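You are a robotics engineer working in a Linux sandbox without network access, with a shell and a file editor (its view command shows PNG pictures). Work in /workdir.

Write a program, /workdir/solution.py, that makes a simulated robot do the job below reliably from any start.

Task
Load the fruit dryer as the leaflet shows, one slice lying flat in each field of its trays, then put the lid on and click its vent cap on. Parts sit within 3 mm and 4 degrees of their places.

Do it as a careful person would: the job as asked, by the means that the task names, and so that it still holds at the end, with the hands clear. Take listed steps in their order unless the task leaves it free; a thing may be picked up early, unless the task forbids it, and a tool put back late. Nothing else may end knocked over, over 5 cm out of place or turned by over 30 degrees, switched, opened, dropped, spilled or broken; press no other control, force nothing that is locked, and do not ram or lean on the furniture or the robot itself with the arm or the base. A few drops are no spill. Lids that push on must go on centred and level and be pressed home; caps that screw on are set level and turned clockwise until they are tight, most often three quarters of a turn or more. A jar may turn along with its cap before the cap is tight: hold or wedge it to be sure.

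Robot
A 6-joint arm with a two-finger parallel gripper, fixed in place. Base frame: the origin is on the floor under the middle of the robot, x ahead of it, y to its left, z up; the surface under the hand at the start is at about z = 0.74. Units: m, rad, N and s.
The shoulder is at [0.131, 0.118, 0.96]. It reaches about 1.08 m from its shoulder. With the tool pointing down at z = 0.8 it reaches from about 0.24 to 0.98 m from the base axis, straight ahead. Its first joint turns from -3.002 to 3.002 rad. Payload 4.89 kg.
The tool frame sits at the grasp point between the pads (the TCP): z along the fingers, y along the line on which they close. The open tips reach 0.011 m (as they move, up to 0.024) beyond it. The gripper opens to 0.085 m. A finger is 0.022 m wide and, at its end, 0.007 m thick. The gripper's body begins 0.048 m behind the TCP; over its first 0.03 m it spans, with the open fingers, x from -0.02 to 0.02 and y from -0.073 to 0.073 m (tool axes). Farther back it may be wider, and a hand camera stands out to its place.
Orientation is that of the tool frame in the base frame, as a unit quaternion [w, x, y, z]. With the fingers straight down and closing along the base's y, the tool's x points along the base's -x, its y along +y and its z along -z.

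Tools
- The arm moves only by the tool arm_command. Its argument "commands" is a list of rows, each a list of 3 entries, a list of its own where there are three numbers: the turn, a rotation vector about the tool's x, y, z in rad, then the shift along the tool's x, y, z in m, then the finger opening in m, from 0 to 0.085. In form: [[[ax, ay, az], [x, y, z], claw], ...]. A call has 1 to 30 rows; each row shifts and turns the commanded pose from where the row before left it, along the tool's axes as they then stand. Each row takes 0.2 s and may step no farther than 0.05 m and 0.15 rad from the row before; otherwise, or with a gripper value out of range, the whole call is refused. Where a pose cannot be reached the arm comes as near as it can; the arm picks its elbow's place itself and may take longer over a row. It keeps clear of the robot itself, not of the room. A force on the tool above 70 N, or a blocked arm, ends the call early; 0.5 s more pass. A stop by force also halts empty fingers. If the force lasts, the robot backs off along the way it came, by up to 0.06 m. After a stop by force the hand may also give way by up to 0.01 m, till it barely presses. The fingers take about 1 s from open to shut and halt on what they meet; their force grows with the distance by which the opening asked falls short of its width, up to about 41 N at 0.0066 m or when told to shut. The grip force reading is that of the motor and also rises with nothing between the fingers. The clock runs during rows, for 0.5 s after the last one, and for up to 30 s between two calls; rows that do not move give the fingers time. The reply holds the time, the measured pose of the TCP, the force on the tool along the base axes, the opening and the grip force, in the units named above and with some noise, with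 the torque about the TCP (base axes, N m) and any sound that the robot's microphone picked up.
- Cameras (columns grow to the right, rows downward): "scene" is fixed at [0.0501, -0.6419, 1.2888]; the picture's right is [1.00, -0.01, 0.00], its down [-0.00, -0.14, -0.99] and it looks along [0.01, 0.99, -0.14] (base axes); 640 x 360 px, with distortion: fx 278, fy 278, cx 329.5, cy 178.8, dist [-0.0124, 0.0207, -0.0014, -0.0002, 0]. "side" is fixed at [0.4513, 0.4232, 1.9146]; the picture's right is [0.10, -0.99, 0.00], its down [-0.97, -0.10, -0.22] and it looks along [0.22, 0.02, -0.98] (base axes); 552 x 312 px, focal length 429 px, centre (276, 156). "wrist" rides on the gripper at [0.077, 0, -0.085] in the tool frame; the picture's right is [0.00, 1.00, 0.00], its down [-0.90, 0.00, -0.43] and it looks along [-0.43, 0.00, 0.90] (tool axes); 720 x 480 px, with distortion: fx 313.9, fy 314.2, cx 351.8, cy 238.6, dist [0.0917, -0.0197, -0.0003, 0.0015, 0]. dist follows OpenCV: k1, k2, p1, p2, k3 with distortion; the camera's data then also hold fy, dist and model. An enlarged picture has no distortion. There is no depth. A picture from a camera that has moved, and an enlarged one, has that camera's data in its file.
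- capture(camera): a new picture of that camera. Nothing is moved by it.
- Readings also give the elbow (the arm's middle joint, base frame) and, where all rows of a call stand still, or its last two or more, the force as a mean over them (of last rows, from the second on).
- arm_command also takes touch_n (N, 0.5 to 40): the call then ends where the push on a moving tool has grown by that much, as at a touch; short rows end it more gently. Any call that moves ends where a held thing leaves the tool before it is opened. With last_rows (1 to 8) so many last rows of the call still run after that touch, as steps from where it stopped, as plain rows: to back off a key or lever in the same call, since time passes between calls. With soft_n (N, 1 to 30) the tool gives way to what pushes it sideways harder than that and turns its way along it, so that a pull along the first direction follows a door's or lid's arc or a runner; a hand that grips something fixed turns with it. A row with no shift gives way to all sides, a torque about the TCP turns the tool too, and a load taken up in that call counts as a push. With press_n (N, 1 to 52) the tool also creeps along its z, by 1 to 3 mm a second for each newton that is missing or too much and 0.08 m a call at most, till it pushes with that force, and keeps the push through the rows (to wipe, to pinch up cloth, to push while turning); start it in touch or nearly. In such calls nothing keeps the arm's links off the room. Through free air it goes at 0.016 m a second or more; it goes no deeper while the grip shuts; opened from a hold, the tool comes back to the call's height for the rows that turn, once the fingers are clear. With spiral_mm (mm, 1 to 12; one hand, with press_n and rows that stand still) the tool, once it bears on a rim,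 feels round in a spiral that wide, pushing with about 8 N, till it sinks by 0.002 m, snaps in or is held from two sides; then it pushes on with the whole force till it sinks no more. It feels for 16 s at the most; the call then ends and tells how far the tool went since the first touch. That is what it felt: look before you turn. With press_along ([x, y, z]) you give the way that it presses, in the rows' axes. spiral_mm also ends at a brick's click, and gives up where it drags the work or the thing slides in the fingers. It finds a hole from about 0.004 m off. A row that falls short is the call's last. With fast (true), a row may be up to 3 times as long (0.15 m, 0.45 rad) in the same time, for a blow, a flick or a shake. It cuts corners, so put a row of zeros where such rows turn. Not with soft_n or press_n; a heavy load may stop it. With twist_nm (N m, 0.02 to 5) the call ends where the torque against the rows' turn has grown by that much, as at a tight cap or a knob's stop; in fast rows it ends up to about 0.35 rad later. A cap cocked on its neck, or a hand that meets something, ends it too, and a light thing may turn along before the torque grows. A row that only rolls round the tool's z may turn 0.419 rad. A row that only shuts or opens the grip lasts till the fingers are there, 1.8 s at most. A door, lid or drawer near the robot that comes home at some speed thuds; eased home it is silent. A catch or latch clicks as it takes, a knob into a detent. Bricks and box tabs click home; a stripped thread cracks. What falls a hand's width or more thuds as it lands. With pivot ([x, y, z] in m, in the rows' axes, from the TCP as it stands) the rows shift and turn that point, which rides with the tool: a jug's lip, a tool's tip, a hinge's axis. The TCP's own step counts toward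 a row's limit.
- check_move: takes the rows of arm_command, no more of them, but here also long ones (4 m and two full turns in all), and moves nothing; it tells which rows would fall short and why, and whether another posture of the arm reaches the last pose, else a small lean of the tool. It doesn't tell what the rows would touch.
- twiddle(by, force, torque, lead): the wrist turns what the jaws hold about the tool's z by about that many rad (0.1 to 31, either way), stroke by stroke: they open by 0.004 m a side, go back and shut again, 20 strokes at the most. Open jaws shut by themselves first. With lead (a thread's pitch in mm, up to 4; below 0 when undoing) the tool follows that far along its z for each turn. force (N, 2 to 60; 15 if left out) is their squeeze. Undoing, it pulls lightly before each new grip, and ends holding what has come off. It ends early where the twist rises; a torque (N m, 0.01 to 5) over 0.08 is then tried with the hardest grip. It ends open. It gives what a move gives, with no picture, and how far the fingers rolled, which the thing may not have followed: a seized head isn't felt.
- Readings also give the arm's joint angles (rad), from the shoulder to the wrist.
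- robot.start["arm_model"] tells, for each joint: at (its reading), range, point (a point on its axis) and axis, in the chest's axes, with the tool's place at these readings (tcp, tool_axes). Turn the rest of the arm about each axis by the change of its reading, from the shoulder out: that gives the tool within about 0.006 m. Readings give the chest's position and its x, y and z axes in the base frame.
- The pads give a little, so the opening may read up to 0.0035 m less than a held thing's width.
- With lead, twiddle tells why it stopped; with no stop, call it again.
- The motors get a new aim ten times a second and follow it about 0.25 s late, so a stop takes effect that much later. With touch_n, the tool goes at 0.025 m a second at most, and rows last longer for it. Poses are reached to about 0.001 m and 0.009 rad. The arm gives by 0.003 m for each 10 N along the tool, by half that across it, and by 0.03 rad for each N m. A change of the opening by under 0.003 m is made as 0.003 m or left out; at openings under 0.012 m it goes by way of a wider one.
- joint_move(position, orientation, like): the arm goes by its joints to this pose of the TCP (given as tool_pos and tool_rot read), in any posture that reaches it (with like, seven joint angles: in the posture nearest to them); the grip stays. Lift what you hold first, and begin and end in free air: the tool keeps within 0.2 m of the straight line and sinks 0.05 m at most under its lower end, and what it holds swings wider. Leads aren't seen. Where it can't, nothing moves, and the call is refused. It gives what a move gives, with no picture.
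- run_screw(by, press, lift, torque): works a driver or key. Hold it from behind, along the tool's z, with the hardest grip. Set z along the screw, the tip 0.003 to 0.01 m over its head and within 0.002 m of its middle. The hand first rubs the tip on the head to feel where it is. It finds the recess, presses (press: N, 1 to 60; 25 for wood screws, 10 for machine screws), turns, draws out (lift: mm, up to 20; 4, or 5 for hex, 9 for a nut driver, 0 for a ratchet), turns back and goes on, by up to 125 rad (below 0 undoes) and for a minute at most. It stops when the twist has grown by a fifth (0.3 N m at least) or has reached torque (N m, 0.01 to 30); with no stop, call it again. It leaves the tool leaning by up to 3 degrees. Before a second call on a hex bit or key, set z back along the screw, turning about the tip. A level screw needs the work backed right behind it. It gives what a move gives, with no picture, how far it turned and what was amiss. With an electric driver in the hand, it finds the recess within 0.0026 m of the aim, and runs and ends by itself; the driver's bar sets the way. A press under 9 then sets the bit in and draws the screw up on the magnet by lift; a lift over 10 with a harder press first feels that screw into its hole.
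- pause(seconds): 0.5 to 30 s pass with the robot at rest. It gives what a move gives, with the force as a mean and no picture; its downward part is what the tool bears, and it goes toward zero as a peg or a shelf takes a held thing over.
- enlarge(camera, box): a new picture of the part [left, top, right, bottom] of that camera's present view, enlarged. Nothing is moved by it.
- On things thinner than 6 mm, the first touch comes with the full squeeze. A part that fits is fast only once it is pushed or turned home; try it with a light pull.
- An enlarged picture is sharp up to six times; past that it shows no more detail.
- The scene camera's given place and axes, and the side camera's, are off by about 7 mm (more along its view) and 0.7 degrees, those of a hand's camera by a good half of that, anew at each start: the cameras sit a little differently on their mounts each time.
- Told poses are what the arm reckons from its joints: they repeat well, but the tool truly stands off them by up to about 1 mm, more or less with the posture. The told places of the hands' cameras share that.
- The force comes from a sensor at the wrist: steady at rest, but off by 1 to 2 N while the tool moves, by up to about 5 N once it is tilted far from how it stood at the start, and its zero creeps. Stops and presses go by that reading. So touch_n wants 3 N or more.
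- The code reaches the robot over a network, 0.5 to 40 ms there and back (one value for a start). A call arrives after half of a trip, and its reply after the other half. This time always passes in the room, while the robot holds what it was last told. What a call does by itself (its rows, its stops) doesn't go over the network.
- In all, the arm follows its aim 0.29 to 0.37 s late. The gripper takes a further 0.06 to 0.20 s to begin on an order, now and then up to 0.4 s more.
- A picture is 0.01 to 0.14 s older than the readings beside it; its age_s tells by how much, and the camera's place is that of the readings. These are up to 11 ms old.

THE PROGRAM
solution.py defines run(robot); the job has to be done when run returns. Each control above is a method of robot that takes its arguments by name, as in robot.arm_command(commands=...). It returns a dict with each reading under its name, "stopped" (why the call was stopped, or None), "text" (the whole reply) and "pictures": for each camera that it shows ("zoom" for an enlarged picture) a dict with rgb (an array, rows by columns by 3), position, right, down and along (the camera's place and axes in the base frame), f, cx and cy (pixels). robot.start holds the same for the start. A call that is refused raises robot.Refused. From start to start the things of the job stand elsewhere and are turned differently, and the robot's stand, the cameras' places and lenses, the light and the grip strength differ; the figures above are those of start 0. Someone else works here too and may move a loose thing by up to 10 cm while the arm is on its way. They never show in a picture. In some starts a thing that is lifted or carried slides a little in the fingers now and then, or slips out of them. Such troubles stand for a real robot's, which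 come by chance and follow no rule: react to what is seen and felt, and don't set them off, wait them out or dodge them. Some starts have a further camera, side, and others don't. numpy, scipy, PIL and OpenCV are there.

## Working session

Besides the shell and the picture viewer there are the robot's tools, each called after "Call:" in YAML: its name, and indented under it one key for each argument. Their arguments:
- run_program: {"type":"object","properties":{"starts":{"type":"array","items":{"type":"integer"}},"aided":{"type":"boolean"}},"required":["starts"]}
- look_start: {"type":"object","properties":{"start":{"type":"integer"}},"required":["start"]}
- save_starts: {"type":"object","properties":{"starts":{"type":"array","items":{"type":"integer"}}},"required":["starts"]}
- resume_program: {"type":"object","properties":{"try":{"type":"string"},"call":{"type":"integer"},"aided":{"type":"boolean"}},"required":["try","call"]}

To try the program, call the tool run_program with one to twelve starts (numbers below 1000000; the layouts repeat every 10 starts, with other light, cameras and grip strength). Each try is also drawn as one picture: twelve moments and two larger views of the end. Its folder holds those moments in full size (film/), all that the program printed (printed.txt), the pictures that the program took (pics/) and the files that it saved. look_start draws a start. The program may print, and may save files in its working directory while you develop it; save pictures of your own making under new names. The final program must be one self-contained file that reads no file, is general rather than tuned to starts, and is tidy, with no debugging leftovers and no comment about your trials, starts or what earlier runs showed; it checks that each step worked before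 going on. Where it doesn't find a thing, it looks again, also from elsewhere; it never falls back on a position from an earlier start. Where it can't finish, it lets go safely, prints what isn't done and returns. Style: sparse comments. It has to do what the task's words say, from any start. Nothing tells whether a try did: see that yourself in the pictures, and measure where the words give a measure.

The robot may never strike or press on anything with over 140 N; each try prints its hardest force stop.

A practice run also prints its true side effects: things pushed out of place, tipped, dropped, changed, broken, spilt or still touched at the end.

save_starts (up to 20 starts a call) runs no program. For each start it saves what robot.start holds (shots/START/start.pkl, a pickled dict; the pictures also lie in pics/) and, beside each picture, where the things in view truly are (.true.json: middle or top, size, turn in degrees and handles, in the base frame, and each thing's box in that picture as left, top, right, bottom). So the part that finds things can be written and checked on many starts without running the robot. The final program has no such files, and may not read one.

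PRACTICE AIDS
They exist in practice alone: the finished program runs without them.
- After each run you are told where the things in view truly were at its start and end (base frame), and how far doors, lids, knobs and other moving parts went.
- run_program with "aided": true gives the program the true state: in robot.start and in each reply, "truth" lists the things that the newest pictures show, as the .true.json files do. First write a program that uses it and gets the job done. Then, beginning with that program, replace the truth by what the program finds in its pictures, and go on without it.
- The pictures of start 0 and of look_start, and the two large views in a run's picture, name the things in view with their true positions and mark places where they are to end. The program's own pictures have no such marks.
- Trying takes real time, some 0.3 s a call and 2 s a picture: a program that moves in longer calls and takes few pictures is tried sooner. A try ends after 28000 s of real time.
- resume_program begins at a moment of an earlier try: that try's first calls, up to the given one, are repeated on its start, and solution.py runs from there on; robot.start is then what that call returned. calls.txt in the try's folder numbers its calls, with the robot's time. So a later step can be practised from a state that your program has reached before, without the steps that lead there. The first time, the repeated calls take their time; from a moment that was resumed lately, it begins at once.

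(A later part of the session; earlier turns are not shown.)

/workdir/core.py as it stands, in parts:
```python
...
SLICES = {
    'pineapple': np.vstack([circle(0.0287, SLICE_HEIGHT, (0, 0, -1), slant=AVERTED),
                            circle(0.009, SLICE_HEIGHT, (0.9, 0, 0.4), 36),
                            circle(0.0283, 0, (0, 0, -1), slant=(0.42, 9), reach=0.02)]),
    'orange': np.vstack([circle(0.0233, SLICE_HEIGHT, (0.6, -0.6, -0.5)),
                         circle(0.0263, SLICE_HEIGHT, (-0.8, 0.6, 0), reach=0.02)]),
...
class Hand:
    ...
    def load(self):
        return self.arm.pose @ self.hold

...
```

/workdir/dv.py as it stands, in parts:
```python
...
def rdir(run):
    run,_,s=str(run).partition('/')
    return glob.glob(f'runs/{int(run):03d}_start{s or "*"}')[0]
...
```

```bash
cd /workdir; cat res.py dbg.py x_drop.py dv.py hl.py sg.py build.py; ls runs; ls runs/020_start13 | head -30
```

```text
"""Checks the last truth of each aided try against the leaflet."""
import sys,glob,os,re
from dv import *
for d in sorted(glob.glob(f'runs/{int(sys.argv[1]):03d}_start*')):
    L=open(d+'/log.txt').read()
    T=pickle.load(open(sorted(glob.glob(d+'/p[0-9]*.pkl'))[-1],'rb')).get('truth') or []
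    trays=[x for x in T if x['name']=='drying tray']; errs=[]
    for x in T:
        if any(f in x['name'] for f in SLICES) and trays:
            t=min(trays,key=lambda t:abs(t['centre'][2]-0.002-x['centre'][2])); P=level(t['centre'],np.radians(t['yaw']))
            errs.append(round(1e3*min(np.hypot(*(carry(P,(*p,0))-x['centre'])[:2]) for p in BACK_ROW+FRONT_ROW),1))
    W={}
    for k,w,f in re.findall(r'> close_on  (pine|kiwi|oran).*\n.* w (\S+) (\S+)',L): W.setdefault(k,[]).append(float(f))
    print(d[5:],'errs',len(errs),sorted(errs)[-3:],'hunts',L.count('HUNT'),'pick',L.count('> pick_up'),'nudge',L.count('> nudge'),'snap',L.count('heard: snap'),'thud',L.count('thud'),'left',L.count('left the tool'),'grip',{k:(min(v),max(v)) for k,v in W.items()})

# ======== debugging wrapper
import pickle as _pk, time as _tm, functools as _ft, traceback as _tb
_LOG = open('log.txt', 'w')
def _ps(p):
    if isinstance(p, Fit): return f'{_ps(p.pose)} sup {p.support:.2f} sp {p.spread*1e3:.2f}'
    if isinstance(p, np.ndarray) and p.shape == (4, 4): return f'[{p[0,3]:.4f} {p[1,3]:.4f} {p[2,3]:.4f} y{np.degrees(yaw_of(p)):.1f} t{np.degrees(tilt_of(p)):.1f}]'
    if isinstance(p, np.ndarray): return str(p.round(4).tolist()) if p.size < 7 else '~'
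    if isinstance(p, (list, tuple)): return '(' + ' '.join(map(_ps, p[:3])) + ')'
    if isinstance(p, (float, np.floating)): return f'{p:.4f}'
    if isinstance(p, View): return f'V{getattr(p, "n", "")}'
    if isinstance(p, (Job, Bench, Arm, Hand, Hunt, Relief, dict, np.random.Generator)) or callable(p) or hasattr(p, '__next__'): return ''
    return str(p)
_D = [0]; _N = dict(pic=0, call=0)
def _log(*a): print('  ' * _D[0] + ' '.join(map(str, a)), file=_LOG, flush=True)
def _wrap(f, enter=True):
    @_ft.wraps(f)
    def g(*a, **k):
        head = f.__name__ + ' ' + ' '.join(map(_ps, a))
        if enter: _log('>', head)
        _D[0] += 1
        try: r = f(*a, **k)
        except Exception as e:
            _D[0] -= 1; _log('!', f.__name__, repr(e)); raise
        _D[0] -= 1
        if r is not None or not enter: _log('<', f.__name__ if enter else head, '=', _ps(r))
        return r
    return g
for _c, _skip in ((Job, ('postures', 'advance', 'field_posture', 'seated', 'nearest_field')), (Hand, ('roomiest', 'route', 'hover', 'carry_over', 'choose_grasp')), (Bench, ('seat', 'blocks', 'blocks_above', 'on_stack', 'capture', 'look', 'go_to_see', 'look_at', 'sweep', 'facing', 'forget', 'field', 'things', 'relief', 'views_round', 'hint', 'note'))):
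    for _n, _f in list(vars(_c).items()):
        if callable(_f) and not _n.startswith('_') and _n not in _skip: setattr(_c, _n, _wrap(_f))
Arm.lower = _wrap(Arm.lower, False)
_fit = fit
def fit(view, model, guess, leeway, reach=0.006):
    r = _fit(view, model, guess, leeway, reach)
    if r.support > 0.35 or _D[0] < 4: _log('fit', _ps(view), len(model), _ps(guess), '->', _ps(r))
    return r
_hinit, _hrun = Hunt.__init__, Hunt.run
def _hi(self, views, kind, things, relief):
    _hinit(self, views, kind, things, relief); self.things = things
def _hr(self, near):
    t = _tm.process_time(); r = _hrun(self, near); ns = [v.n for v in self.views]
    m = np.array([self.marks(r[0][None], i) for i in range(len(ns))])[..., 0]
    _pk.dump(dict(ns=ns, kind=self.kind, things=self.things, blocks=_B[0], near=near, found=r), open(f'h{ns[0]:03d}.pkl', 'wb'))
    c = carry(r[0], UP * {'tray': 0.0165, 'lid': 0.018}.get(self.kind, self.shape.height / 2))
    T = [(np.linalg.norm(x['centre'] - c), x['centre'], x['tilt']) for x in _T[0] if self.kind in x['name']]
    _log('HUNT', self.kind, ns, _ps(r[0]), r[1], 'marks', m.T.round(2).tolist(), 'truth', _ps(min(T)) if T else '', 'cpu', round(_tm.process_time() - t))
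    return r
Hunt.__init__, Hunt.run = _hi, _hr
_B, _T = [None], [[]]
_rinit = Relief.__init__
def _ri(self, table, blocks, margin=0.0):
    _rinit(self, table, blocks, margin); _B[0] = (table, [tuple(b) for b in blocks], margin)
Relief.__init__ = _ri
_vinit = View.__init__
def _vi(self, reply, mount, balance):
    _vinit(self, reply, mount, balance); self.n = reply.get('n')
    _pk.dump((mount, balance), open(f'm{self.n:03d}.pkl', 'wb'))
View.__init__ = _vi
_KNOWN = ('time_s', 'tool_pos', 'tool_rot', 'ft_force', 'moment', 'width', 'gripper_force', 'joint angles', 'elbow', 'chest position', 'chest axes', 'joints allow', 'mean force')
class _Spy:
    def __init__(s, r): s.r = r; s.start = r.start; s.Refused = r.Refused; s.last = r.start; s.truth = {}
    def __getattr__(s, name):
        def call(**k):
            r = getattr(s.r, name)(**k); _N['call'] += 1
            if name == 'capture':
                _N['pic'] += 1; r['n'] = _N['pic']; _T[0] = r.get('truth') or []
                d = {**{k: v for k, v in s.last.items() if k != 'pictures'}, **r}
                p = dict(d['pictures']['wrist']); p['rgb'] = cv2.imencode('.png', p['rgb'])[1]; d['pictures'] = {'wrist': p}
                _pk.dump(d, open(f'p{r["n"]:03d}.pkl', 'wb'))
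                _log(f'#{_N["call"]} PIC {r["n"]}')
            else:
                s.last = r
                extra = [l for l in r['text'].split('\n') if not l.startswith(_KNOWN)]
                _log(f'#{_N["call"]} t{r["time_s"]} n{len(k.get("commands", []))}', r['tool_pos'], 'F', r['ft_force'], 'w', r['width'], r['gripper_force'], *[e[:110] for e in extra])
            return r
        return call
_run = run
def run(robot):
    t = _tm.time()
    try: _run(_Spy(robot))
    except Exception: _log(_tb.format_exc()); print(_tb.format_exc()[-600:])
    print('calls', _N, 'real', round(_tm.time() - t), 'cpu', round(_tm.process_time()))

# ---- practice drops
_P = dict(pineapple=0.4, orange=0.4, kiwi=0.4, tray=0.0, lid=0.0, cap=0.0)
_MAX = dict(pineapple=3, orange=2, kiwi=2, tray=2, lid=2, cap=2)
_LATE = 0.35
_ARM = [None]; _CNT = {}
_RND = np.random.default_rng(int(_tm.time() * 1e6) % 2**31)
_carry_to = Hand.carry_to
def _ct(self, target):
    k = self.held
    if _RND.random() < _P[k] and _CNT.get(k, 0) < _MAX[k]:
        _CNT[k] = _CNT.get(k, 0) + 1; _ARM[0] = (k, self.arm.width)
    return _carry_to(self, target)
Hand.carry_to = _ct
_ga = _Spy.__getattr__
def _ga2(s, name):
    f = _ga(s, name)
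    if name != 'arm_command' or _ARM[0] is None: return f
    def call(commands, **k):
        kind, w = _ARM[0]; _ARM[0] = None; n = len(commands); op = commands[0][2]
        i = int(_RND.uniform(_LATE, 1) * n) - 1
        rows = commands[:i] + [[a, b, w + 0.016] for a, b, _ in commands[i:i + 3]]
        rows = (rows + [[[0, 0, 0], [0, 0, 0], w + 0.016]] * 3)[:min(i + 4, 30)]
        _log('DROP', kind, i, n)
        r = f(commands=rows, **k)
        if not r['stopped']:
            r = f(commands=[[[0, 0, 0], [0, 0, 0], op]])
            r['stopped'] = 'the held thing left the tool'
        return r
    return call
_Spy.__getattr__ = _ga2
import pickle,time,glob,json,sys
from core import *
import core
np.set_printoptions(precision=4,suppress=True,linewidth=200)
def xview(run,n,mount=None):
    d=pickle.load(open(f'runs/{run}/x_{n}.pkl','rb')); r=dict(d['read']); r['pictures']={'wrist':d['pic']}
    for k in ('tool_pos','tool_rot','width'):
        if k not in r: r[k]=d['last'][k]
    if mount is None: c=np.load('c0.npy'); mount=frame(c[:3],turn(c[3:6]))
    return View(r,mount,np.ones(3))
def draw(v,items=(),k=1):
    im=np.clip(v.rgb*255*1.2,0,255).astype(np.uint8).copy()
    im[cv2.morphologyEx(v.clear,cv2.MORPH_GRADIENT,np.ones((2,2)))>0]=(0,120,255)
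    im=cv2.resize(im,None,fx=k,fy=k,interpolation=cv2.INTER_CUBIC)
    for model,pose in items:
        for p in v.project(carry(pose,model[:,:3])): cv2.circle(im,tuple(((p+.5)*k-.5).round().astype(int)),0,(255,0,0),-1)
        t,_=v.trace(model,pose,0.0012)
        for p,e in zip(t.pixels,v.misfit(t,pose)): cv2.circle(im,tuple(((p+.5)*k-.5).round().astype(int)),1,(0,255,0) if abs(e)<1 else (255,0,255),-1)
    return im
def sheet(ims,cols=2,w=720,out='v/a.png'):
    ims=[cv2.resize(i,(w,w*i.shape[0]//i.shape[1]),interpolation=cv2.INTER_AREA) for i in ims]
    while len(ims)%cols: ims.append(np.zeros_like(ims[0]))
    cv2.imwrite(out,np.vstack([np.hstack(ims[i:i+cols]) for i in range(0,len(ims),cols)])[...,::-1])
def ps(p): return f'[{p[0,3]:.4f} {p[1,3]:.4f} {p[2,3]:.4f} yaw {np.degrees(yaw_of(p)):.2f} tilt {np.degrees(tilt_of(p)):.2f}]'
def fs(f): return f'{ps(f.pose)} sup {f.support:.2f} sp {f.spread*1e3:.2f}'
def rdir(run):
    run,_,s=str(run).partition('/')
    return glob.glob(f'runs/{int(run):03d}_start{s or "*"}')[0]
def reply(run,n):
    d=pickle.load(open(f'{rdir(run)}/p{n:03d}.pkl','rb')); p=d['pictures']['wrist']; p['rgb']=cv2.imdecode(p['rgb'],1); return d
def pview(run,n,mb=None):
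    d=reply(run,n); m,b=mb or pickle.load(open(f'{rdir(run)}/m{n:03d}.pkl','rb'))
    v=View(d,m,b); v.truth=d.get('truth'); v.n=n; return v
def raw(run,n):
    im=reply(run,n)['pictures']['wrist']['rgb'].copy(); cv2.putText(im,f'{run}:{n}',(5,470),0,0.8,(255,255,0),2); return im
import sys,re
from dv import rdir
pat=sys.argv[2] if len(sys.argv)>2 else 'HUNT|^! |> nudge|> pick_up|> put_back|heard|left the tool'
last=''
for l in open(rdir(sys.argv[1])+'/log.txt'):
    l=l.strip()
    if re.search(pat,l) and not (l.startswith('!') and last.startswith('!')):
        print(re.sub(r'; the commanded pose.*','',l).replace(', ',' ').replace('the force on the tool changed by as much as was asked','TOUCH')[:int(sys.argv[3]) if len(sys.argv)>3 else 230])
    last=l
import sys,re
from dv import rdir
L=open(rdir(sys.argv[1])+'/log.txt').read().split('\n'); a=[i for i,l in enumerate(L) if l.endswith(f'PIC {sys.argv[2]}')][0]; b=[i for i,l in enumerate(L) if l.endswith(f'PIC {sys.argv[3]}')][0]
for l in L[a:b+2]:
    m=re.search(r'sup (\S+)',l)
    if m and float(m[1])<0.45 or re.search('> (follow|note_laid|check_hold|close_on|release|view_stack)|< (check_hold|view_stack|carry_to)',l): continue
    print(re.sub(r'; the commanded pose.*','',l.strip()).replace(', ',' ').replace('the force on the tool changed by as much as was asked','TOUCH').replace('pineapple','P').replace('stopped in ','')[:140])
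import sys,glob
src=''.join(open(f).read() for f in sorted(glob.glob('src/[a-y]_*.py'))).rstrip()+'\n'
open('core.py','w').write(src)
extra=''.join(open(f).read() for f in sys.argv[1:])
open('solution.py','w').write(src+extra)
002_start5
003_start0
004_start0
005_start0
006_start0
007_start0
008_start0
009_start0
010_start0
011_start0
011_start1
011_start2
012_start0
013_start0
013_start1
013_start2
013_start3
014_start0
014_start1
014_start3
015_start0
015_start3
015_start4
015_start6
015_start7
015_start8
016_start1
016_start2
016_start5
016_start9
017_start2
017_start9
018_start0
018_start3
018_start4
018_start8
018_start9
019_start1
019_start13
019_start2
019_start5
019_start6
019_start7
020_start1
020_start13
020_start14
020_start18
020_start2
020_start5
calls.txt
film
film.png
h025.pkl
h065.pkl
h070.pkl
h075.pkl
h084.pkl
h089.pkl
h119.pkl
log.txt
m001.pkl
m002.pkl
m003.pkl
m004.pkl
m005.pkl
m006.pkl
m007.pkl
m008.pkl
m009.pkl
m010.pkl
m011.pkl
m012.pkl
m013.pkl
m014.pkl
m015.pkl
m016.pkl
m017.pkl
m018.pkl
m019.pkl
```

```bash
cd /workdir; python res.py 020
```

```text
020_start1 errs 12 [np.float64(1.3), np.float64(1.5), np.float64(1.5)] hunts 15 pick 3 nudge 4 snap 1 thud 1 left 1 grip {'pine': (1.8, 6.1), 'kiwi': (0.5, 1.5), 'oran': (0.1, 27.3)}
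020_start13 errs 12 [np.float64(2.2), np.float64(2.2), np.float64(3.6)] hunts 7 pick 3 nudge 0 snap 1 thud 2 left 2 grip {'pine': (1.7, 7.0), 'kiwi': (0.1, 1.4), 'oran': (1.8, 2.9)}
020_start14 errs 12 [np.float64(1.4), np.float64(1.4), np.float64(1.8)] hunts 10 pick 4 nudge 3 snap 1 thud 0 left 1 grip {'pine': (4.2, 6.2), 'kiwi': (0.5, 1.7), 'oran': (1.6, 3.8)}
020_start18 errs 12 [np.float64(1.4), np.float64(2.0), np.float64(2.2)] hunts 16 pick 5 nudge 3 snap 1 thud 1 left 3 grip {'pine': (0.1, 7.0), 'kiwi': (0.7, 1.6), 'oran': (1.3, 15.9)}
020_start2 errs 12 [np.float64(1.7), np.float64(1.9), np.float64(2.0)] hunts 9 pick 2 nudge 4 snap 1 thud 2 left 1 grip {'pine': (2.0, 5.2), 'kiwi': (0.9, 1.6), 'oran': (2.0, 2.8)}
020_start5 errs 12 [np.float64(1.4), np.float64(1.4), np.float64(1.7)] hunts 18 pick 3 nudge 6 snap 1 thud 0 left 2 grip {'pine': (0.2, 21.4), 'kiwi': (1.1, 14.5), 'oran': (1.2, 3.5)}
```

```bash
cd /workdir; cat > t26.py <<'E'
from dv import *
import sys
d=rdir(sys.argv[1])
fs_=sorted(glob.glob(d+'/p[0-9]*.pkl'))
last=None
for f in fs_[-45:]:
    T=pickle.load(open(f,'rb')).get('truth') or []
    s=[(x['name'][:6],x['centre'],x.get('yaw'),x.get('tilt')) for x in T if ('tray' in x['name'] or 'orange' in x['name'] or 'base' in x['name'] or 'dryer' in x['name'])]
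    if s!=last: print(f[-8:],s)
    last=s
E
python t26.py 20/13 | cut -c1-420; tail -120 runs/020_start13/log.txt | grep -E "fit|note_laid|follow|PIC" | cut -c1-170 | head -60
```

```text
p093.pkl [('fruit ', [0.76, 0.44, 0.771], -90.0, 0), ('drying', [0.765, 0.44, 0.814], -90.0, 0), ('drying', [0.764, 0.44, 0.842], -90.0, 0), ('orange', [0.676, 0.09, 0.757], -90.0, 0), ('orange', [0.765, 0.257, 0.757], 136.0, 0), ('orange', [0.76, 0.174, 0.757], 44.0, 0), ('dryer ', [0.57, 0.441, 0.758], -89.0, 0)]
p095.pkl [('fruit ', [0.76, 0.44, 0.771], -90.0, 0), ('drying', [0.765, 0.44, 0.814], -90.0, 0), ('drying', [0.764, 0.44, 0.842], -90.0, 0), ('orange', [0.677, 0.09, 0.757], -90.0, 0), ('orange', [0.765, 0.257, 0.757], 136.0, 0), ('orange', [0.76, 0.174, 0.757], 44.0, 0), ('dryer ', [0.57, 0.441, 0.758], -89.0, 0)]
p096.pkl [('fruit ', [0.76, 0.44, 0.771], -90.0, 0), ('drying', [0.765, 0.44, 0.814], -90.0, 0), ('drying', [0.764, 0.44, 0.842], -90.0, 0), ('orange', [0.805, 0.515, 0.878], -103.0, 0), ('orange', [0.765, 0.257, 0.757], 136.0, 0), ('orange', [0.76, 0.174, 0.757], 44.0, 0), ('dryer ', [0.57, 0.441, 0.758], -89.0, 0)]
p097.pkl [('fruit ', [0.76, 0.44, 0.771], -90.0, 0), ('drying', [0.765, 0.44, 0.814], -90.0, 0), ('drying', [0.765, 0.44, 0.842], -90.0, 0), ('orange', [0.805, 0.514, 0.84], -103.0, 0), ('orange', [0.765, 0.257, 0.757], 136.0, 0), ('orange', [0.76, 0.174, 0.757], 44.0, 0), ('dryer ', [0.57, 0.441, 0.758], -89.0, 0)]
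p104.pkl [('fruit ', [0.76, 0.44, 0.771], -90.0, 0), ('drying', [0.765, 0.44, 0.814], -90.0, 0), ('drying', [0.765, 0.44, 0.842], -90.0, 0), ('orange', [0.805, 0.514, 0.84], -103.0, 0), ('orange', [0.765, 0.257, 0.757], 136.0, 0), ('orange', [0.804, 0.44, 0.879], 31.0, 0), ('dryer ', [0.57, 0.441, 0.758], -89.0, 0)]
p105.pkl [('fruit ', [0.76, 0.44, 0.771], -90.0, 0), ('drying', [0.765, 0.44, 0.814], -90.0, 0), ('drying', [0.765, 0.44, 0.842], -90.0, 0), ('orange', [0.805, 0.514, 0.84], -103.0, 0), ('orange', [0.765, 0.257, 0.757], 136.0, 0), ('orange', [0.805, 0.441, 0.84], 31.0, 0), ('dryer ', [0.57, 0.441, 0.758], -89.0, 0)]
p116.pkl [('fruit ', [0.76, 0.44, 0.771], -90.0, 0), ('drying', [0.765, 0.44, 0.814], -90.0, 0), ('drying', [0.765, 0.44, 0.842], -90.0, 0), ('orange', [0.805, 0.514, 0.84], -103.0, 0), ('orange', [0.764, 0.258, 0.757], 136.0, 0), ('orange', [0.805, 0.441, 0.84], 31.0, 0), ('dryer ', [0.57, 0.441, 0.758], -89.0, 0)]
p117.pkl [('fruit ', [0.76, 0.44, 0.771], -90.0, 0), ('drying', [0.765, 0.44, 0.814], -90.0, 0), ('drying', [0.765, 0.44, 0.842], -90.0, 0), ('orange', [0.805, 0.514, 0.84], -103.0, 0), ('orange', [0.769, 0.269, 0.757], 124.0, 0), ('orange', [0.805, 0.441, 0.84], 31.0, 0), ('dryer ', [0.57, 0.441, 0.758], -89.0, 0)]
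p126.pkl [('fruit ', [0.76, 0.44, 0.771], -90.0, 0), ('drying', [0.765, 0.44, 0.814], -90.0, 0), ('drying', [0.765, 0.44, 0.842], -90.0, 0), ('orange', [0.805, 0.514, 0.84], -103.0, 0), ('orange', [0.804, 0.367, 0.877], 87.0, 0), ('orange', [0.805, 0.441, 0.84], 31.0, 0), ('dryer ', [0.57, 0.441, 0.758], -89.0, 0)]
p127.pkl [('fruit ', [0.76, 0.44, 0.771], -90.0, 0), ('drying', [0.765, 0.44, 0.814], -90.0, 0), ('drying', [0.765, 0.44, 0.842], -90.0, 0), ('orange', [0.805, 0.514, 0.84], -103.0, 0), ('orange', [0.804, 0.367, 0.84], 87.0, 0), ('orange', [0.805, 0.441, 0.84], 31.0, 0), ('dryer ', [0.57, 0.441, 0.758], -89.0, 0)]
p129.pkl [('fruit ', [0.76, 0.44, 0.771], -90.0, 0), ('drying', [0.765, 0.44, 0.814], -90.0, 0), ('drying', [0.765, 0.44, 0.842], -90.0, 0), ('orange', [0.805, 0.514, 0.84], -103.0, 0), ('orange', [0.804, 0.367, 0.84], 87.0, 0), ('orange', [0.805, 0.441, 0.84], 31.0, 0), ('dryer ', [0.57, 0.442, 0.758], -89.0, 0)]
p130.pkl [('fruit ', [0.76, 0.44, 0.771], -90.0, 0), ('drying', [0.765, 0.44, 0.814], -90.0, 0), ('drying', [0.765, 0.44, 0.842], -90.0, 0), ('orange', [0.805, 0.514, 0.84], -103.0, 0), ('orange', [0.804, 0.367, 0.84], 87.0, 0), ('orange', [0.805, 0.441, 0.84], 31.0, 0), ('dryer ', [0.765, 0.439, 0.893], -90.0, 0)]
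p131.pkl [('fruit ', [0.76, 0.44, 0.771], -90.0, 0), ('drying', [0.765, 0.44, 0.814], -90.0, 0), ('drying', [0.765, 0.44, 0.842], -90.0, 0), ('orange', [0.805, 0.514, 0.84], -102.0, 0), ('orange', [0.804, 0.367, 0.84], 87.0, 0), ('orange', [0.805, 0.441, 0.84], 32.0, 0), ('dryer ', [0.764, 0.44, 0.872], -90.0, 0)]
p136.pkl [('fruit ', [0.76, 0.44, 0.771], -90.0, 0), ('drying', [0.764, 0.44, 0.814], -90.0, 0), ('drying', [0.764, 0.44, 0.842], -90.0, 0), ('orange', [0.806, 0.516, 0.84], -102.0, 0), ('orange', [0.805, 0.367, 0.84], 87.0, 0), ('orange', [0.805, 0.441, 0.84], 32.0, 0), ('dryer ', [0.764, 0.44, 0.872], -90.0, 0)]
    fit V127 120 [0.7262 0.3730 0.8345 y0.0 t0.0] -> [0.7260 0.3712 0.8348 y0.0 t0.0] sup 0.14 sp 0.15
    fit V127 120 [0.8242 0.3710 0.8345 y0.0 t0.0] -> [0.8294 0.3735 0.8344 y0.0 t0.0] sup 0.23 sp 0.20
    fit V127 120 [0.7382 0.4330 0.8345 y0.0 t0.0] -> [0.7333 0.4368 0.8346 y-0.0 t0.0] sup 0.18 sp 0.12
    fit V127 84 [0.7262 0.5150 0.8345 y0.0 t0.0] -> [0.7263 0.5153 0.8341 y0.0 t0.0] sup 1.00 sp 0.11
    fit V127 84 [0.7262 0.4410 0.8345 y0.0 t0.0] -> [0.7263 0.4408 0.8345 y0.0 t0.0] sup 1.00 sp 0.07
    fit V127 84 [0.7262 0.3670 0.8345 y0.0 t0.0] -> [0.7255 0.3658 0.8344 y0.0 t0.0] sup 1.00 sp 0.12
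    fit V127 84 [0.8022 0.5150 0.8345 y0.0 t0.0] -> [0.8022 0.5124 0.8346 y-0.0 t0.0] sup 0.19 sp 0.23
    fit V127 84 [0.8002 0.3650 0.8345 y0.0 t0.0] -> [0.8018 0.3703 0.8346 y0.0 t0.0] sup 0.19 sp 0.22
    fit V127 84 [0.8002 0.4430 0.8345 y0.0 t0.0] -> [0.8015 0.4425 0.8346 y-0.0 t0.0] sup 0.18 sp 0.23
    fit V127 84 [0.7242 0.3790 0.8345 y0.0 t0.0] -> [0.7264 0.3845 0.8345 y-0.0 t0.0] sup 0.02 sp 0.16
    fit V127 84 [0.8122 0.4410 0.8345 y0.0 t0.0] -> [0.8085 0.4433 0.8345 y-0.0 t0.0] sup 0.21 sp 0.24
    #371 PIC 128
    fit V128 1136 [0.5706 0.4410 0.7394 y90.8 t0.0] -> [0.5705 0.4415 0.7391 y90.8 t0.0] sup 1.00 sp 0.10
      #375 PIC 129
      fit V129 1136 [0.5705 0.4412 0.7391 y90.8 t0.0] -> [0.5705 0.4418 0.7394 y90.9 t0.0] sup 0.83 sp 0.09
      #377 PIC 130
      fit V130 1136 [0.7651 0.4392 0.8744 y90.0 t0.3] -> [0.7651 0.4392 0.8747 y90.0 t0.3] sup 0.88 sp 0.10
  #382 PIC 131
  fit V131 1136 [0.7652 0.4400 0.8535 y90.0 t0.0] -> [0.7649 0.4400 0.8532 y90.0 t0.3] sup 0.94 sp 0.10
  #384 PIC 132
  > follow_stack  V132
    fit V132 1136 [0.7652 0.4400 0.8535 y-90.0 t0.0] -> [0.7648 0.4397 0.8531 y-90.1 t0.1] sup 0.95 sp 0.10
  < follow_stack = True
  fit V132 120 [0.7648 0.4397 0.8735 y-90.1 t0.0] -> [0.7586 0.4398 0.8706 y-90.1 t0.0] sup 0.13 sp 1.16
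      #386 PIC 133
      fit V133 120 [0.5733 0.8855 0.7394 y0.0 t0.0] -> [0.5729 0.8854 0.7387 y-0.0 t0.1] sup 1.00 sp 0.19
        #389 PIC 134
        fit V134 120 [0.5726 0.8855 0.7387 y-114.3 t0.0] -> [0.5731 0.8855 0.7389 y-114.3 t0.0] sup 1.00 sp 0.06
        #392 PIC 135
        fit V135 120 [0.7650 0.4399 0.9063 y-141.5 t0.3] -> [0.7650 0.4402 0.9050 y-141.5 t0.3] sup 1.00 sp 0.07
  #398 PIC 136
  > follow_stack  V136
    fit V136 1136 [0.7648 0.4397 0.8535 y-90.1 t0.0] -> [0.7650 0.4400 0.8532 y-90.1 t0.1] sup 0.78 sp 0.11
  < follow_stack = True
  fit V136 120 [0.7650 0.4400 0.8735 y-90.1 t0.0] -> [0.7659 0.4399 0.8684 y-90.1 t0.0] sup 0.97 sp 0.17
  #405 PIC 137
  > follow_stack  V137
    fit V137 1136 [0.7650 0.4400 0.8535 y-90.1 t0.0] -> [0.7651 0.4403 0.8530 y-90.1 t0.1] sup 0.77 sp 0.12
  < follow_stack = True
  fit V137 120 [0.7651 0.4403 0.8735 y-90.1 t0.0] -> [0.7659 0.4402 0.8685 y-90.1 t0.0] sup 1.00 sp 0.16
```

```bash
cd /workdir; ls runs/020_start13 | grep -v "pkl"; grep -n "" runs/020_start13/log.txt | tail -62 | grep -E "#[0-9]+ t" | cut -c1-260; cat > t27.py <<'E'
from dv import *
import sys
for d in sorted(glob.glob('runs/01[5-9]_start*')+glob.glob('runs/02*_start*')):
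    fs_=sorted(glob.glob(d+'/p[0-9]*.pkl'))
    if len(fs_)<20: continue
    Ts=[pickle.load(open(f,'rb')).get('truth') or [] for f in fs_[-14:]]
    if not Ts[-1]: continue
    def sl(T): return np.array([x['centre'] for x in T if any(f in x['name'] for f in SLICES) and x['centre'][2]>0.79]).reshape(-1,3)
    def tr(T): return np.array([x['centre'] for x in T if 'tray' in x['name'] or 'fruit d' in x['name']]).reshape(-1,3)
    out=[]
    for a,b in zip(Ts,Ts[1:]):
        A,B=sl(a),sl(b)
        if len(A) and len(B):
            m=np.linalg.norm(A[:,None]-B[None],axis=2).min(1); m=m[m<0.01]
            out.append(round(m.max()*1e3,1) if len(m) else -1)
    print(d[5:],[float(o) for o in out])
E
python t27.py
```

```text
calls.txt
film
film.png
log.txt
pics
printed.txt
solution.py
1822:      #385 t780.3 n28 [0.5706, 0.8793, 0.8152] F [0.8, -0.2, -0.6] w 0.0564 0.1
1825:        #387 t783.9 n14 [0.5698, 0.8787, 0.7652] F [0.7, -0.1, 0.0] w 0.0564 0.3
1828:        #388 t785.3 n1 [0.5697, 0.8787, 0.7652] F [0.6, -0.1, 0.0] w 0.038 34.2
1837:      #390 t792.1 n30 [0.696, 0.581, 0.9324] F [1.1, 0.1, -1.0] w 0.038 35.3
1838:      #391 t794.1 n7 [0.7588, 0.4355, 0.9326] F [0.5, -0.1, -1.0] w 0.038 34.8
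1847:        #393 t797.9 n15 [0.7587, 0.435, 0.9093] F [0.8, -0.5, -0.6] w 0.038 34.9
1852:    #394 t812.2 n3 [0.7591, 0.4358, 0.8982] F [1.2, 0.1, 1.3] w 0.038 35.4 the tool went since the first touch: [0.0009, 0.0004, -0.001] heard: snap stopped in row 3: it sank and bears again, or is held from two sides; the commanded pose is now the measur
1854:      #395 t813.5 n1 [0.7591, 0.4358, 0.8982] F [0.2, -0.4, -0.5] w 0.0536 0.1
1855:      #396 t815.0 n4 [0.759, 0.4356, 0.9343] F [1.0, -0.3, -1.6] w 0.0541 0.0
1857:  #397 t820.4 n24 [0.7859, 0.4371, 1.0384] F [-0.5, -0.2, -0.9] w 0.0853 0.1
1866:    #399 t822.0 n4 [0.7644, 0.4393, 0.9473] F [0.0, 0.0, -0.8] w 0.0125 0.1
1867:      #400 t825.7 n16 [0.765, 0.4395, 0.9175] F [0.0, 0.1, 0.4] w 0.0125 0.0 stopped in row 16: the force on the tool changed by as much as was asked; the commanded pose now lies on the r
1869:    #401 t832.4 n30 [0.7649, 0.4394, 0.9168] F [-4.5, -1.9, 25.7] w 0.0127 1.4
1870:    #402 t833.3 n1 [0.765, 0.4395, 0.9168] F [-4.1, -1.6, 25.9] w 0.0127 0.7
1871:    #403 t834.9 n5 [0.765, 0.4395, 0.9418] F [-0.4, -0.3, -1.5] w 0.0125 0.1
1873:  #404 t836.4 n4 [0.7867, 0.4377, 1.0379] F [-0.6, -0.3, -1.1] w 0.0853 0.0
015_start0 [0.0, 0.0, 0.0, 0.0, 0.0, 0.0, 0.0, 0.0, 0.0, 0.0, 0.0, 0.0, 0.0]
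015_start3 [0.0, 0.0, 0.0, 0.0, 0.0, 0.0, 0.0, 1.0, 0.0, 0.0, 0.0, 0.0, 0.0]
015_start4 [0.0, 0.0, 0.0, 0.0, 0.0, 0.0, 0.0, 0.0, 0.0, 0.0, 0.0, 0.0, 0.0]
015_start6 [0.0, 0.0, 0.0, 0.0, 0.0, 0.0, 0.0, 0.0, 0.0, 0.0, 0.0, 0.0, 0.0]
015_start7 [0.0, 0.0, 0.0, 0.0, 0.0, 0.0, 0.0, 0.0, 0.0, 0.0, 0.0, 0.0, 0.0]
015_start8 [0.0, 0.0, 0.0, 0.0, 0.0, 0.0, 0.0, 0.0, 0.0, 0.0, 0.0, 0.0, 0.0]
016_start1 []
016_start2 []
016_start5 []
016_start9 []
017_start2 []
017_start9 []
018_start0 [0.0, 0.0, 0.0, 0.0, 0.0, 0.0, 0.0, 0.0, 0.0, 0.0, 0.0, 0.0, 1.0]
018_start3 [0.0, 0.0, 0.0, 0.0, 0.0, 0.0, 0.0, 0.0, 0.0, 0.0, 0.0, 0.0, 0.0]
018_start4 [0.0, 0.0, 0.0, 0.0, 0.0, 0.0, 1.0, 0.0, 0.0, 0.0, 0.0, 1.4, 1.0]
018_start8 [0.0, 0.0, 0.0, 0.0, 0.0, 0.0, 0.0, 0.0, 0.0, 0.0, 0.0, 1.4, 1.0]
018_start9 [0.0, 0.0, 0.0, 0.0, 0.0, 0.0, 0.0, 0.0, 0.0, 0.0, 0.0, 2.2, 1.0]
019_start1 [0.0, 0.0, 0.0, 0.0, 0.0, 0.0, 0.0, 0.0, 0.0, 0.0, 0.0, 0.0, 0.0]
019_start13 [0.0, 0.0, 0.0, 0.0, 0.0, 0.0, 0.0, 0.0, 0.0, 0.0, 0.0, 0.0, 0.0]
019_start2 [0.0, 0.0, 0.0, 0.0, 0.0, 0.0, 0.0, 0.0, 0.0, 0.0, 0.0, 0.0, 0.0]
019_start5 [0.0, 0.0, 0.0, 0.0, 0.0, 0.0, 0.0, 0.0, 0.0, 0.0, 0.0, 0.0, 0.0]
019_start6 [0.0, 0.0, 0.0, 0.0, 0.0, 0.0, 1.0, 0.0, 0.0, 0.0, 0.0, 2.2, 1.0]
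019_start7 [0.0, 0.0, 0.0, 0.0, 0.0, 0.0, 1.0, 0.0, 0.0, 0.0, 0.0, 2.2, 1.0]
020_start1 [0.0, 0.0, 9.9, 0.0, 0.0, 0.0, 1.0, 0.0, 0.0, 0.0, 0.0, 2.2, 1.0]
020_start13 [1.0, 0.0, 0.0, 0.0, 0.0, 0.0, 1.0, 0.0, 0.0, 0.0, 0.0, 2.2, 1.0]
020_start14 [0.0, 0.0, 0.0, 0.0, 0.0, 0.0, 1.0, 0.0, 0.0, 0.0, 0.0, 1.4, 0.0]
020_start18 [0.0, 0.0, 0.0, 0.0, 0.0, 0.0, 0.0, 0.0, 0.0, 0.0, 0.0, 1.4, 1.0]
020_start2 [0.0, 0.0, 0.0, 0.0, 0.0, 0.0, 0.0, 0.0, 0.0, 0.0, 0.0, 2.0, 0.0]
020_start5 [0.0, 0.0, 0.0, 0.0, 0.0, 0.0, 0.0, 0.0, 0.0, 0.0, 0.0, 2.8, 1.0]
```

```bash
cd /workdir; cat > t27.py <<'E'
from dv import *
import sys,re
for r in sys.argv[1:]:
    d=rdir(r)
    fs_=sorted(glob.glob(d+'/p[0-9]*.pkl'))
    Ts=[pickle.load(open(f,'rb')).get('truth') or [] for f in fs_[-3:]]
    print(d, re.findall(r'#\d+ t(\S+) .*(since the first touch: \[.*?\])',open(d+'/log.txt').read()))
    for x in Ts[0]:
        if 0.76<x['centre'][2]<0.9 and 'leaf' not in x['name']:
            row=[]
            for T in Ts[1:]:
                y=min([y for y in T if y['name']==x['name']],key=lambda y:np.linalg.norm(np.subtract(y['centre'],x['centre'])),default=None)
                if y: row.append((np.round(np.subtract(y['centre'],x['centre'])*1e3).astype(int).tolist(),y['yaw']-x['yaw']))
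            print('  ',x['name'][:12],x['centre'],row)
E
python t27.py 20/13 20/5 20/1 19/7 18/9 19/1; cat x_cap.py | head -60
```

```text
runs/020_start13 [('812.2', 'since the first touch: [0.0009, 0.0004, -0.001]')]
   fruit dryer  [0.76, 0.44, 0.771] [([0, 0, 0], 0.0), ([0, 0, 0], 0.0)]
   drying tray [0.765, 0.44, 0.814] [([-1, 0, 0], 0.0), ([-1, 0, 0], 0.0)]
   pineapple ri [0.804, 0.367, 0.812] [([1, -1, 0], 0.0), ([1, -1, 0], 0.0)]
   pineapple ri [0.804, 0.44, 0.812] [([0, 0, 0], 1.0), ([0, 0, 0], 1.0)]
   pineapple ri [0.803, 0.515, 0.812] [([0, 1, 0], 0.0), ([1, 1, 0], 0.0)]
   pineapple ri [0.725, 0.44, 0.812] [([0, 0, 0], 0.0), ([0, 0, 0], 0.0)]
   pineapple ri [0.727, 0.514, 0.812] [([-1, 1, 0], 0.0), ([-1, 1, 0], 0.0)]
   pineapple ri [0.727, 0.367, 0.812] [([0, -1, 0], 0.0), ([0, -1, 0], 0.0)]
   drying tray [0.765, 0.44, 0.842] [([-1, 0, 0], 0.0), ([-1, 0, 0], 0.0)]
   orange slice [0.805, 0.514, 0.84] [([1, 2, 0], 0.0), ([1, 2, 0], 0.0)]
   orange slice [0.804, 0.367, 0.84] [([1, 0, 0], 0.0), ([1, 0, 0], 0.0)]
   orange slice [0.805, 0.441, 0.84] [([0, 0, 0], 0.0), ([0, 0, 0], 0.0)]
   kiwi slice [0.725, 0.365, 0.84] [([-1, 0, 0], 0.0), ([0, 0, 0], 0.0)]
   kiwi slice [0.726, 0.44, 0.84] [([-1, 1, 0], 1.0), ([-1, 1, 0], 1.0)]
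   kiwi slice [0.726, 0.515, 0.84] [([-1, 1, 0], 0.0), ([-1, 1, 0], 0.0)]
   dryer lid [0.764, 0.44, 0.872] [([0, 0, 0], 0.0), ([0, 0, 0], 0.0)]
runs/020_start5 [('1074.0', 'since the first touch: [-0.0031, -0.0027, 0.0002]')]
   fruit dryer  [0.769, 0.424, 0.771] [([0, 0, 0], 0.0), ([0, 0, 0], 0.0)]
   drying tray [0.773, 0.425, 0.814] [([0, -1, 0], 0.0), ([0, -1, 0], 0.0)]
   pineapple ri [0.814, 0.352, 0.812] [([-1, -1, 0], 0.0), ([-1, -1, 0], 0.0)]
   pineapple ri [0.734, 0.424, 0.812] [([0, 0, 0], -1.0), ([0, 0, 0], -1.0)]
   pineapple ri [0.811, 0.5, 0.812] [([0, -1, 0], 0.0), ([0, -1, 0], 0.0)]
   pineapple ri [0.736, 0.349, 0.812] [([-1, -1, 0], 0.0), ([-1, -1, 0], 0.0)]
   pineapple ri [0.813, 0.426, 0.812] [([-1, -1, 0], 0.0), ([-1, -1, 0], 0.0)]
   pineapple ri [0.733, 0.499, 0.812] [([-1, -1, 0], 0.0), ([-1, -1, 0], 0.0)]
   drying tray [0.774, 0.425, 0.842] [([-2, -2, 0], 0.0), ([-2, -2, 0], 0.0)]
   orange slice [0.811, 0.5, 0.84] [([-1, -1, 0], 0.0), ([-1, -1, 0], 0.0)]
   orange slice [0.814, 0.352, 0.84] [([-2, -2, 0], 0.0), ([-2, -2, 0], 0.0)]
   orange slice [0.813, 0.426, 0.84] [([-1, -1, 0], -1.0), ([-1, -1, 0], -1.0)]
   kiwi slice [0.734, 0.424, 0.84] [([-2, -1, 0], 0.0), ([-2, -1, 0], 0.0)]
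   kiwi slice [0.736, 0.351, 0.84] [([-2, -2, 0], 0.0), ([-1, -2, 0], 0.0)]
   kiwi slice [0.733, 0.498, 0.84] [([-1, -1, 0], 0.0), ([-1, -1, 0], 0.0)]
   dryer lid [0.774, 0.425, 0.872] [([-2, -2, 0], 0.0), ([-2, -2, 0], 0.0)]
runs/020_start1 [('1027.1', 'since the first touch: [-0.0008, -0.0019, -0.001]')]
   fruit dryer  [0.768, 0.44, 0.771] [([0, 0, 0], 0.0), ([0, 0, 0], 0.0)]
   drying tray [0.773, 0.44, 0.814] [([0, -1, 0], 0.0), ([0, -1, 0], 0.0)]
   pineapple ri [0.736, 0.365, 0.812] [([0, 0, 0], 0.0), ([0, 0, 0], 0.0)]
   pineapple ri [0.813, 0.441, 0.812] [([-1, 0, 0], 0.0), ([-1, 0, 0], 0.0)]
   pineapple ri [0.734, 0.439, 0.812] [([0, -1, 0], 0.0), ([0, -1, 0], 0.0)]
   pineapple ri [0.814, 0.367, 0.812] [([0, -1, 0], 0.0), ([0, -1, 0], 0.0)]
   pineapple ri [0.733, 0.512, 0.812] [([-1, 0, 0], 0.0), ([0, 0, 0], 0.0)]
   pineapple ri [0.81, 0.516, 0.812] [([0, -1, 0], 0.0), ([0, -1, 0], 0.0)]
   drying tray [0.773, 0.44, 0.842] [([-1, -1, 0], 0.0), ([-1, -1, 0], 0.0)]
   orange slice [0.814, 0.367, 0.84] [([-1, -1, 0], 0.0), ([-1, -1, 0], 0.0)]
   orange slice [0.811, 0.515, 0.84] [([-1, -1, 0], 0.0), ([-1, -1, 0], 0.0)]
   orange slice [0.813, 0.441, 0.84] [([-1, -1, 0], 0.0), ([-1, -1, 0], 0.0)]
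   kiwi slice [0.736, 0.364, 0.84] [([-1, -1, 0], 0.0), ([-1, -1, 0], 0.0)]
   kiwi slice [0.733, 0.513, 0.84] [([-2, -1, 0], 0.0), ([-1, -1, 0], 0.0)]
   kiwi slice [0.735, 0.439, 0.84] [([-1, -1, 0], 0.0), ([-1, -1, 0], 0.0)]
   dryer lid [0.773, 0.44, 0.872] [([-1, -1, 0], 0.0), ([0, -1, 0], 0.0)]
runs/019_start7 [('1018.8', 'since the first touch: [-0.0012, -0.0021, 0.0]')]
   fruit dryer  [0.763, 0.455, 0.771] [([0, 0, 0], 0.0), ([0, 0, 0], 0.0)]
   drying tray [0.767, 0.455, 0.814] [([0, -1, 0], 0.0), ([0, -1, 0], 0.0)]
   pineapple ri [0.802, 0.381, 0.812] [([1, -1, 0], 0.0), ([1, -1, 0], 0.0)]
   pineapple ri [0.805, 0.454, 0.812] [([1, 0, 0], 0.0), ([1, 0, 0], 0.0)]
   pineapple ri [0.725, 0.383, 0.812] [([0, -1, 0], 0.0), ([0, 0, 0], 0.0)]
   pineapple ri [0.728, 0.457, 0.812] [([0, -1, 0], 0.0), ([0, -1, 0], 0.0)]
   pineapple ri [0.73, 0.53, 0.812] [([0, 0, 0], 0.0), ([0, 0, 0], 0.0)]
   pineapple ri [0.808, 0.529, 0.812] [([0, -1, 0], 0.0), ([0, -1, 0], 0.0)]
   drying tray [0.767, 0.456, 0.842] [([0, -2, 0], 0.0), ([0, -2, 0], 0.0)]
   orange slice [0.803, 0.381, 0.84] [([1, -2, 0], 0.0), ([1, -2, 0], 0.0)]
   orange slice [0.809, 0.527, 0.84] [([0, 0, 0], 0.0), ([0, 0, 0], 0.0)]
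   orange slice [0.806, 0.455, 0.84] [([1, -1, 0], 0.0), ([1, -1, 0], 0.0)]
   kiwi slice [0.724, 0.384, 0.84] [([-1, -2, 0], 0.0), ([-1, -2, 0], 0.0)]
   kiwi slice [0.73, 0.532, 0.84] [([-1, -1, 0], 0.0), ([-1, -1, 0], 0.0)]
   kiwi slice [0.728, 0.458, 0.84] [([-1, -2, 0], 0.0), ([-1, -2, 0], 0.0)]
   dryer lid [0.767, 0.455, 0.872] [([0, -1, 0], 0.0), ([0, -1, 0], 0.0)]
runs/018_start9 [('517.6', 'since the first touch: [-0.0012, -0.0009, -0.0009]')]
   fruit dryer  [0.763, 0.455, 0.771] [([0, 0, 0], 0.0), ([0, 0, 0], 0.0)]
   drying tray [0.768, 0.455, 0.814] [([-1, 0, 0], 0.0), ([-1, 0, 0], 0.0)]
   pineapple ri [0.807, 0.381, 0.812] [([-1, 0, 0], 0.0), ([-1, 0, 0], 0.0)]
   pineapple ri [0.729, 0.455, 0.812] [([-2, 0, 0], 0.0), ([-2, 1, 0], 0.0)]
   pineapple ri [0.808, 0.529, 0.812] [([-1, 1, 0], 0.0), ([-1, 1, 0], 0.0)]
   pineapple ri [0.729, 0.381, 0.812] [([-2, 1, 0], 0.0), ([-2, 1, 0], 0.0)]
   pineapple ri [0.808, 0.455, 0.812] [([-1, 0, 0], 0.0), ([-1, 0, 0], 0.0)]
   pineapple ri [0.729, 0.53, 0.812] [([-1, 1, 0], 0.0), ([-1, 1, 0], 0.0)]
   drying tray [0.768, 0.455, 0.842] [([-1, 0, 0], 0.0), ([0, 0, 0], 0.0)]
   orange slice [0.807, 0.456, 0.84] [([0, 0, 0], 0.0), ([0, 0, 0], 0.0)]
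   orange slice [0.807, 0.529, 0.84] [([-1, 1, 0], 0.0), ([-1, 1, 0], 0.0)]
   orange slice [0.807, 0.382, 0.84] [([0, -1, 0], 0.0), ([0, -1, 0], 0.0)]
   kiwi slice [0.728, 0.381, 0.84] [([-1, 0, 0], 0.0), ([-1, 0, 0], 0.0)]
   kiwi slice [0.728, 0.53, 0.84] [([-1, 0, 0], 0.0), ([0, 0, 0], 0.0)]
   kiwi slice [0.729, 0.456, 0.84] [([-1, 0, 0], 0.0), ([-1, 0, 0], 0.0)]
   dryer lid [0.769, 0.455, 0.872] [([-1, 0, 0], 0.0), ([-1, 0, 0], 0.0)]
runs/019_start1 []
   fruit dryer  [0.768, 0.44, 0.771] [([0, 0, 0], 0.0), ([0, 0, 0], 0.0)]
   drying tray [0.773, 0.439, 0.814] [([0, 0, 0], 0.0), ([0, 0, 0], 0.0)]
   pineapple ri [0.736, 0.364, 0.812] [([0, 0, 0], 0.0), ([0, 0, 0], 0.0)]
   pineapple ri [0.735, 0.438, 0.812] [([0, 0, 0], 0.0), ([0, 0, 0], 0.0)]
   pineapple ri [0.81, 0.515, 0.812] [([0, 0, 0], 0.0), ([0, 0, 0], 0.0)]
   pineapple ri [0.815, 0.367, 0.812] [([0, 0, 0], 0.0), ([0, 0, 0], 0.0)]
   pineapple ri [0.812, 0.441, 0.812] [([0, 0, 0], 0.0), ([0, 0, 0], 0.0)]
   pineapple ri [0.733, 0.512, 0.812] [([0, 0, 0], 0.0), ([0, 0, 0], 0.0)]
   drying tray [0.773, 0.44, 0.842] [([0, 0, 0], 0.0), ([0, 0, 0], 0.0)]
   orange slice [0.815, 0.367, 0.84] [([0, 0, 0], 0.0), ([0, 0, 0], 0.0)]
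   orange slice [0.811, 0.516, 0.84] [([0, 0, 0], 0.0), ([0, 0, 0], 0.0)]
   orange slice [0.812, 0.441, 0.84] [([0, 0, 0], 0.0), ([0, 0, 0], 0.0)]
   kiwi slice [0.736, 0.364, 0.84] [([0, 0, 0], 0.0), ([0, 0, 0], 0.0)]
   kiwi slice [0.734, 0.438, 0.84] [([0, 0, 0], 0.0), ([0, 0, 0], 0.0)]
   kiwi slice [0.732, 0.513, 0.84] [([0, 0, 0], 0.0), ([0, 0, 0], 0.0)]

def _run(robot):
    job = Job(robot); arm, bench = job.arm, job.bench
    for step, *a in [(job.bench.find_base,), (job.bench.survey,), (job.stack_up, 'lid')]:
        job.persist(step, *a)
    cap = bench.hint('cap')
    bearing = np.arctan2(cap[1, 3], cap[0, 3])
    postures = [(bearing + aside + np.pi * (lean > 0.3), -lean if lean > 0.3 else lean)
                for lean in np.arange(0, 0.9, 0.05) for aside in (0, 0.15, -0.15, 0.3, -0.3)]
    job.take('cap', cap, postures)
    turned = np.arctan2(bench.base[1, 3], bench.base[0, 3]) - bearing
    def neck(): return level(raised(bench.top, GLASS_TOP)[:3, 3], yaw_of(job.origin) + turned)
    job.carry_to(neck())
    HELD[3:5] = 0.002
    bench.follow_stack(job.check_hold(), anywhere=False)
    pose = neck() @ np.linalg.inv(job.hold)
    H = NECK_TOP - GLASS_TOP
    for d in [(0, 0)] + [r * heading(a)[:2] for r in (0.8, 1.6, 2.4) for a in np.arange(4) * np.pi / 2]:
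        p = shifted(pose, np.r_[d, 0] / 1e3)
        arm.move(raised(p, H + 0.004), step=0.01)
        arm.move(raised(p, 0.001), step=0.001, touch_n=TOUCH)
        c = change_to(arm.pose, pose)
        _log('RES', np.round(d, 1), (c[:3] * 1e3).round(1), np.degrees(c[3:]).round(1), arm.reply['ft_force'])
        arm.move(raised(arm.aim, 0.025 - c[2]), step=0.005)
    bench.follow_stack(job.check_hold(), anywhere=False)
    for d in [(2.5, 0), (0, -2.5), (-2, 2)]:
        p = shifted(pose, np.r_[d, 0] / 1e3)
        arm.move(raised(p, H + 0.004), step=0.01)
        arm.move(raised(p, 0.001), step=0.001, touch_n=TOUCH)
        c0 = change_to(arm.pose, pose)
        arm.reply = robot.arm_command(commands=[[[0, 0, 0], [0, 0, 0], 0.0]] * 3, press_n=8, spiral_mm=4, press_along=(-arm.pose[2, :3]).tolist())
        arm.aim = arm.pose
        c = change_to(arm.pose, pose)
        _log('RES SP', d, (c0[:3] * 1e3).round(1), (c[:3] * 1e3).round(1), np.degrees(c[3:]).round(1), arm.reply['ft_force'], arm.reply['stopped'], [l for l in arm.reply['text'].split('\n') if not l.startswith(_KNOWN)])
        arm.move(raised(arm.aim, 0.025 - c[2]), step=0.005)
        bench.follow_stack(job.check_hold(), anywhere=False)
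```

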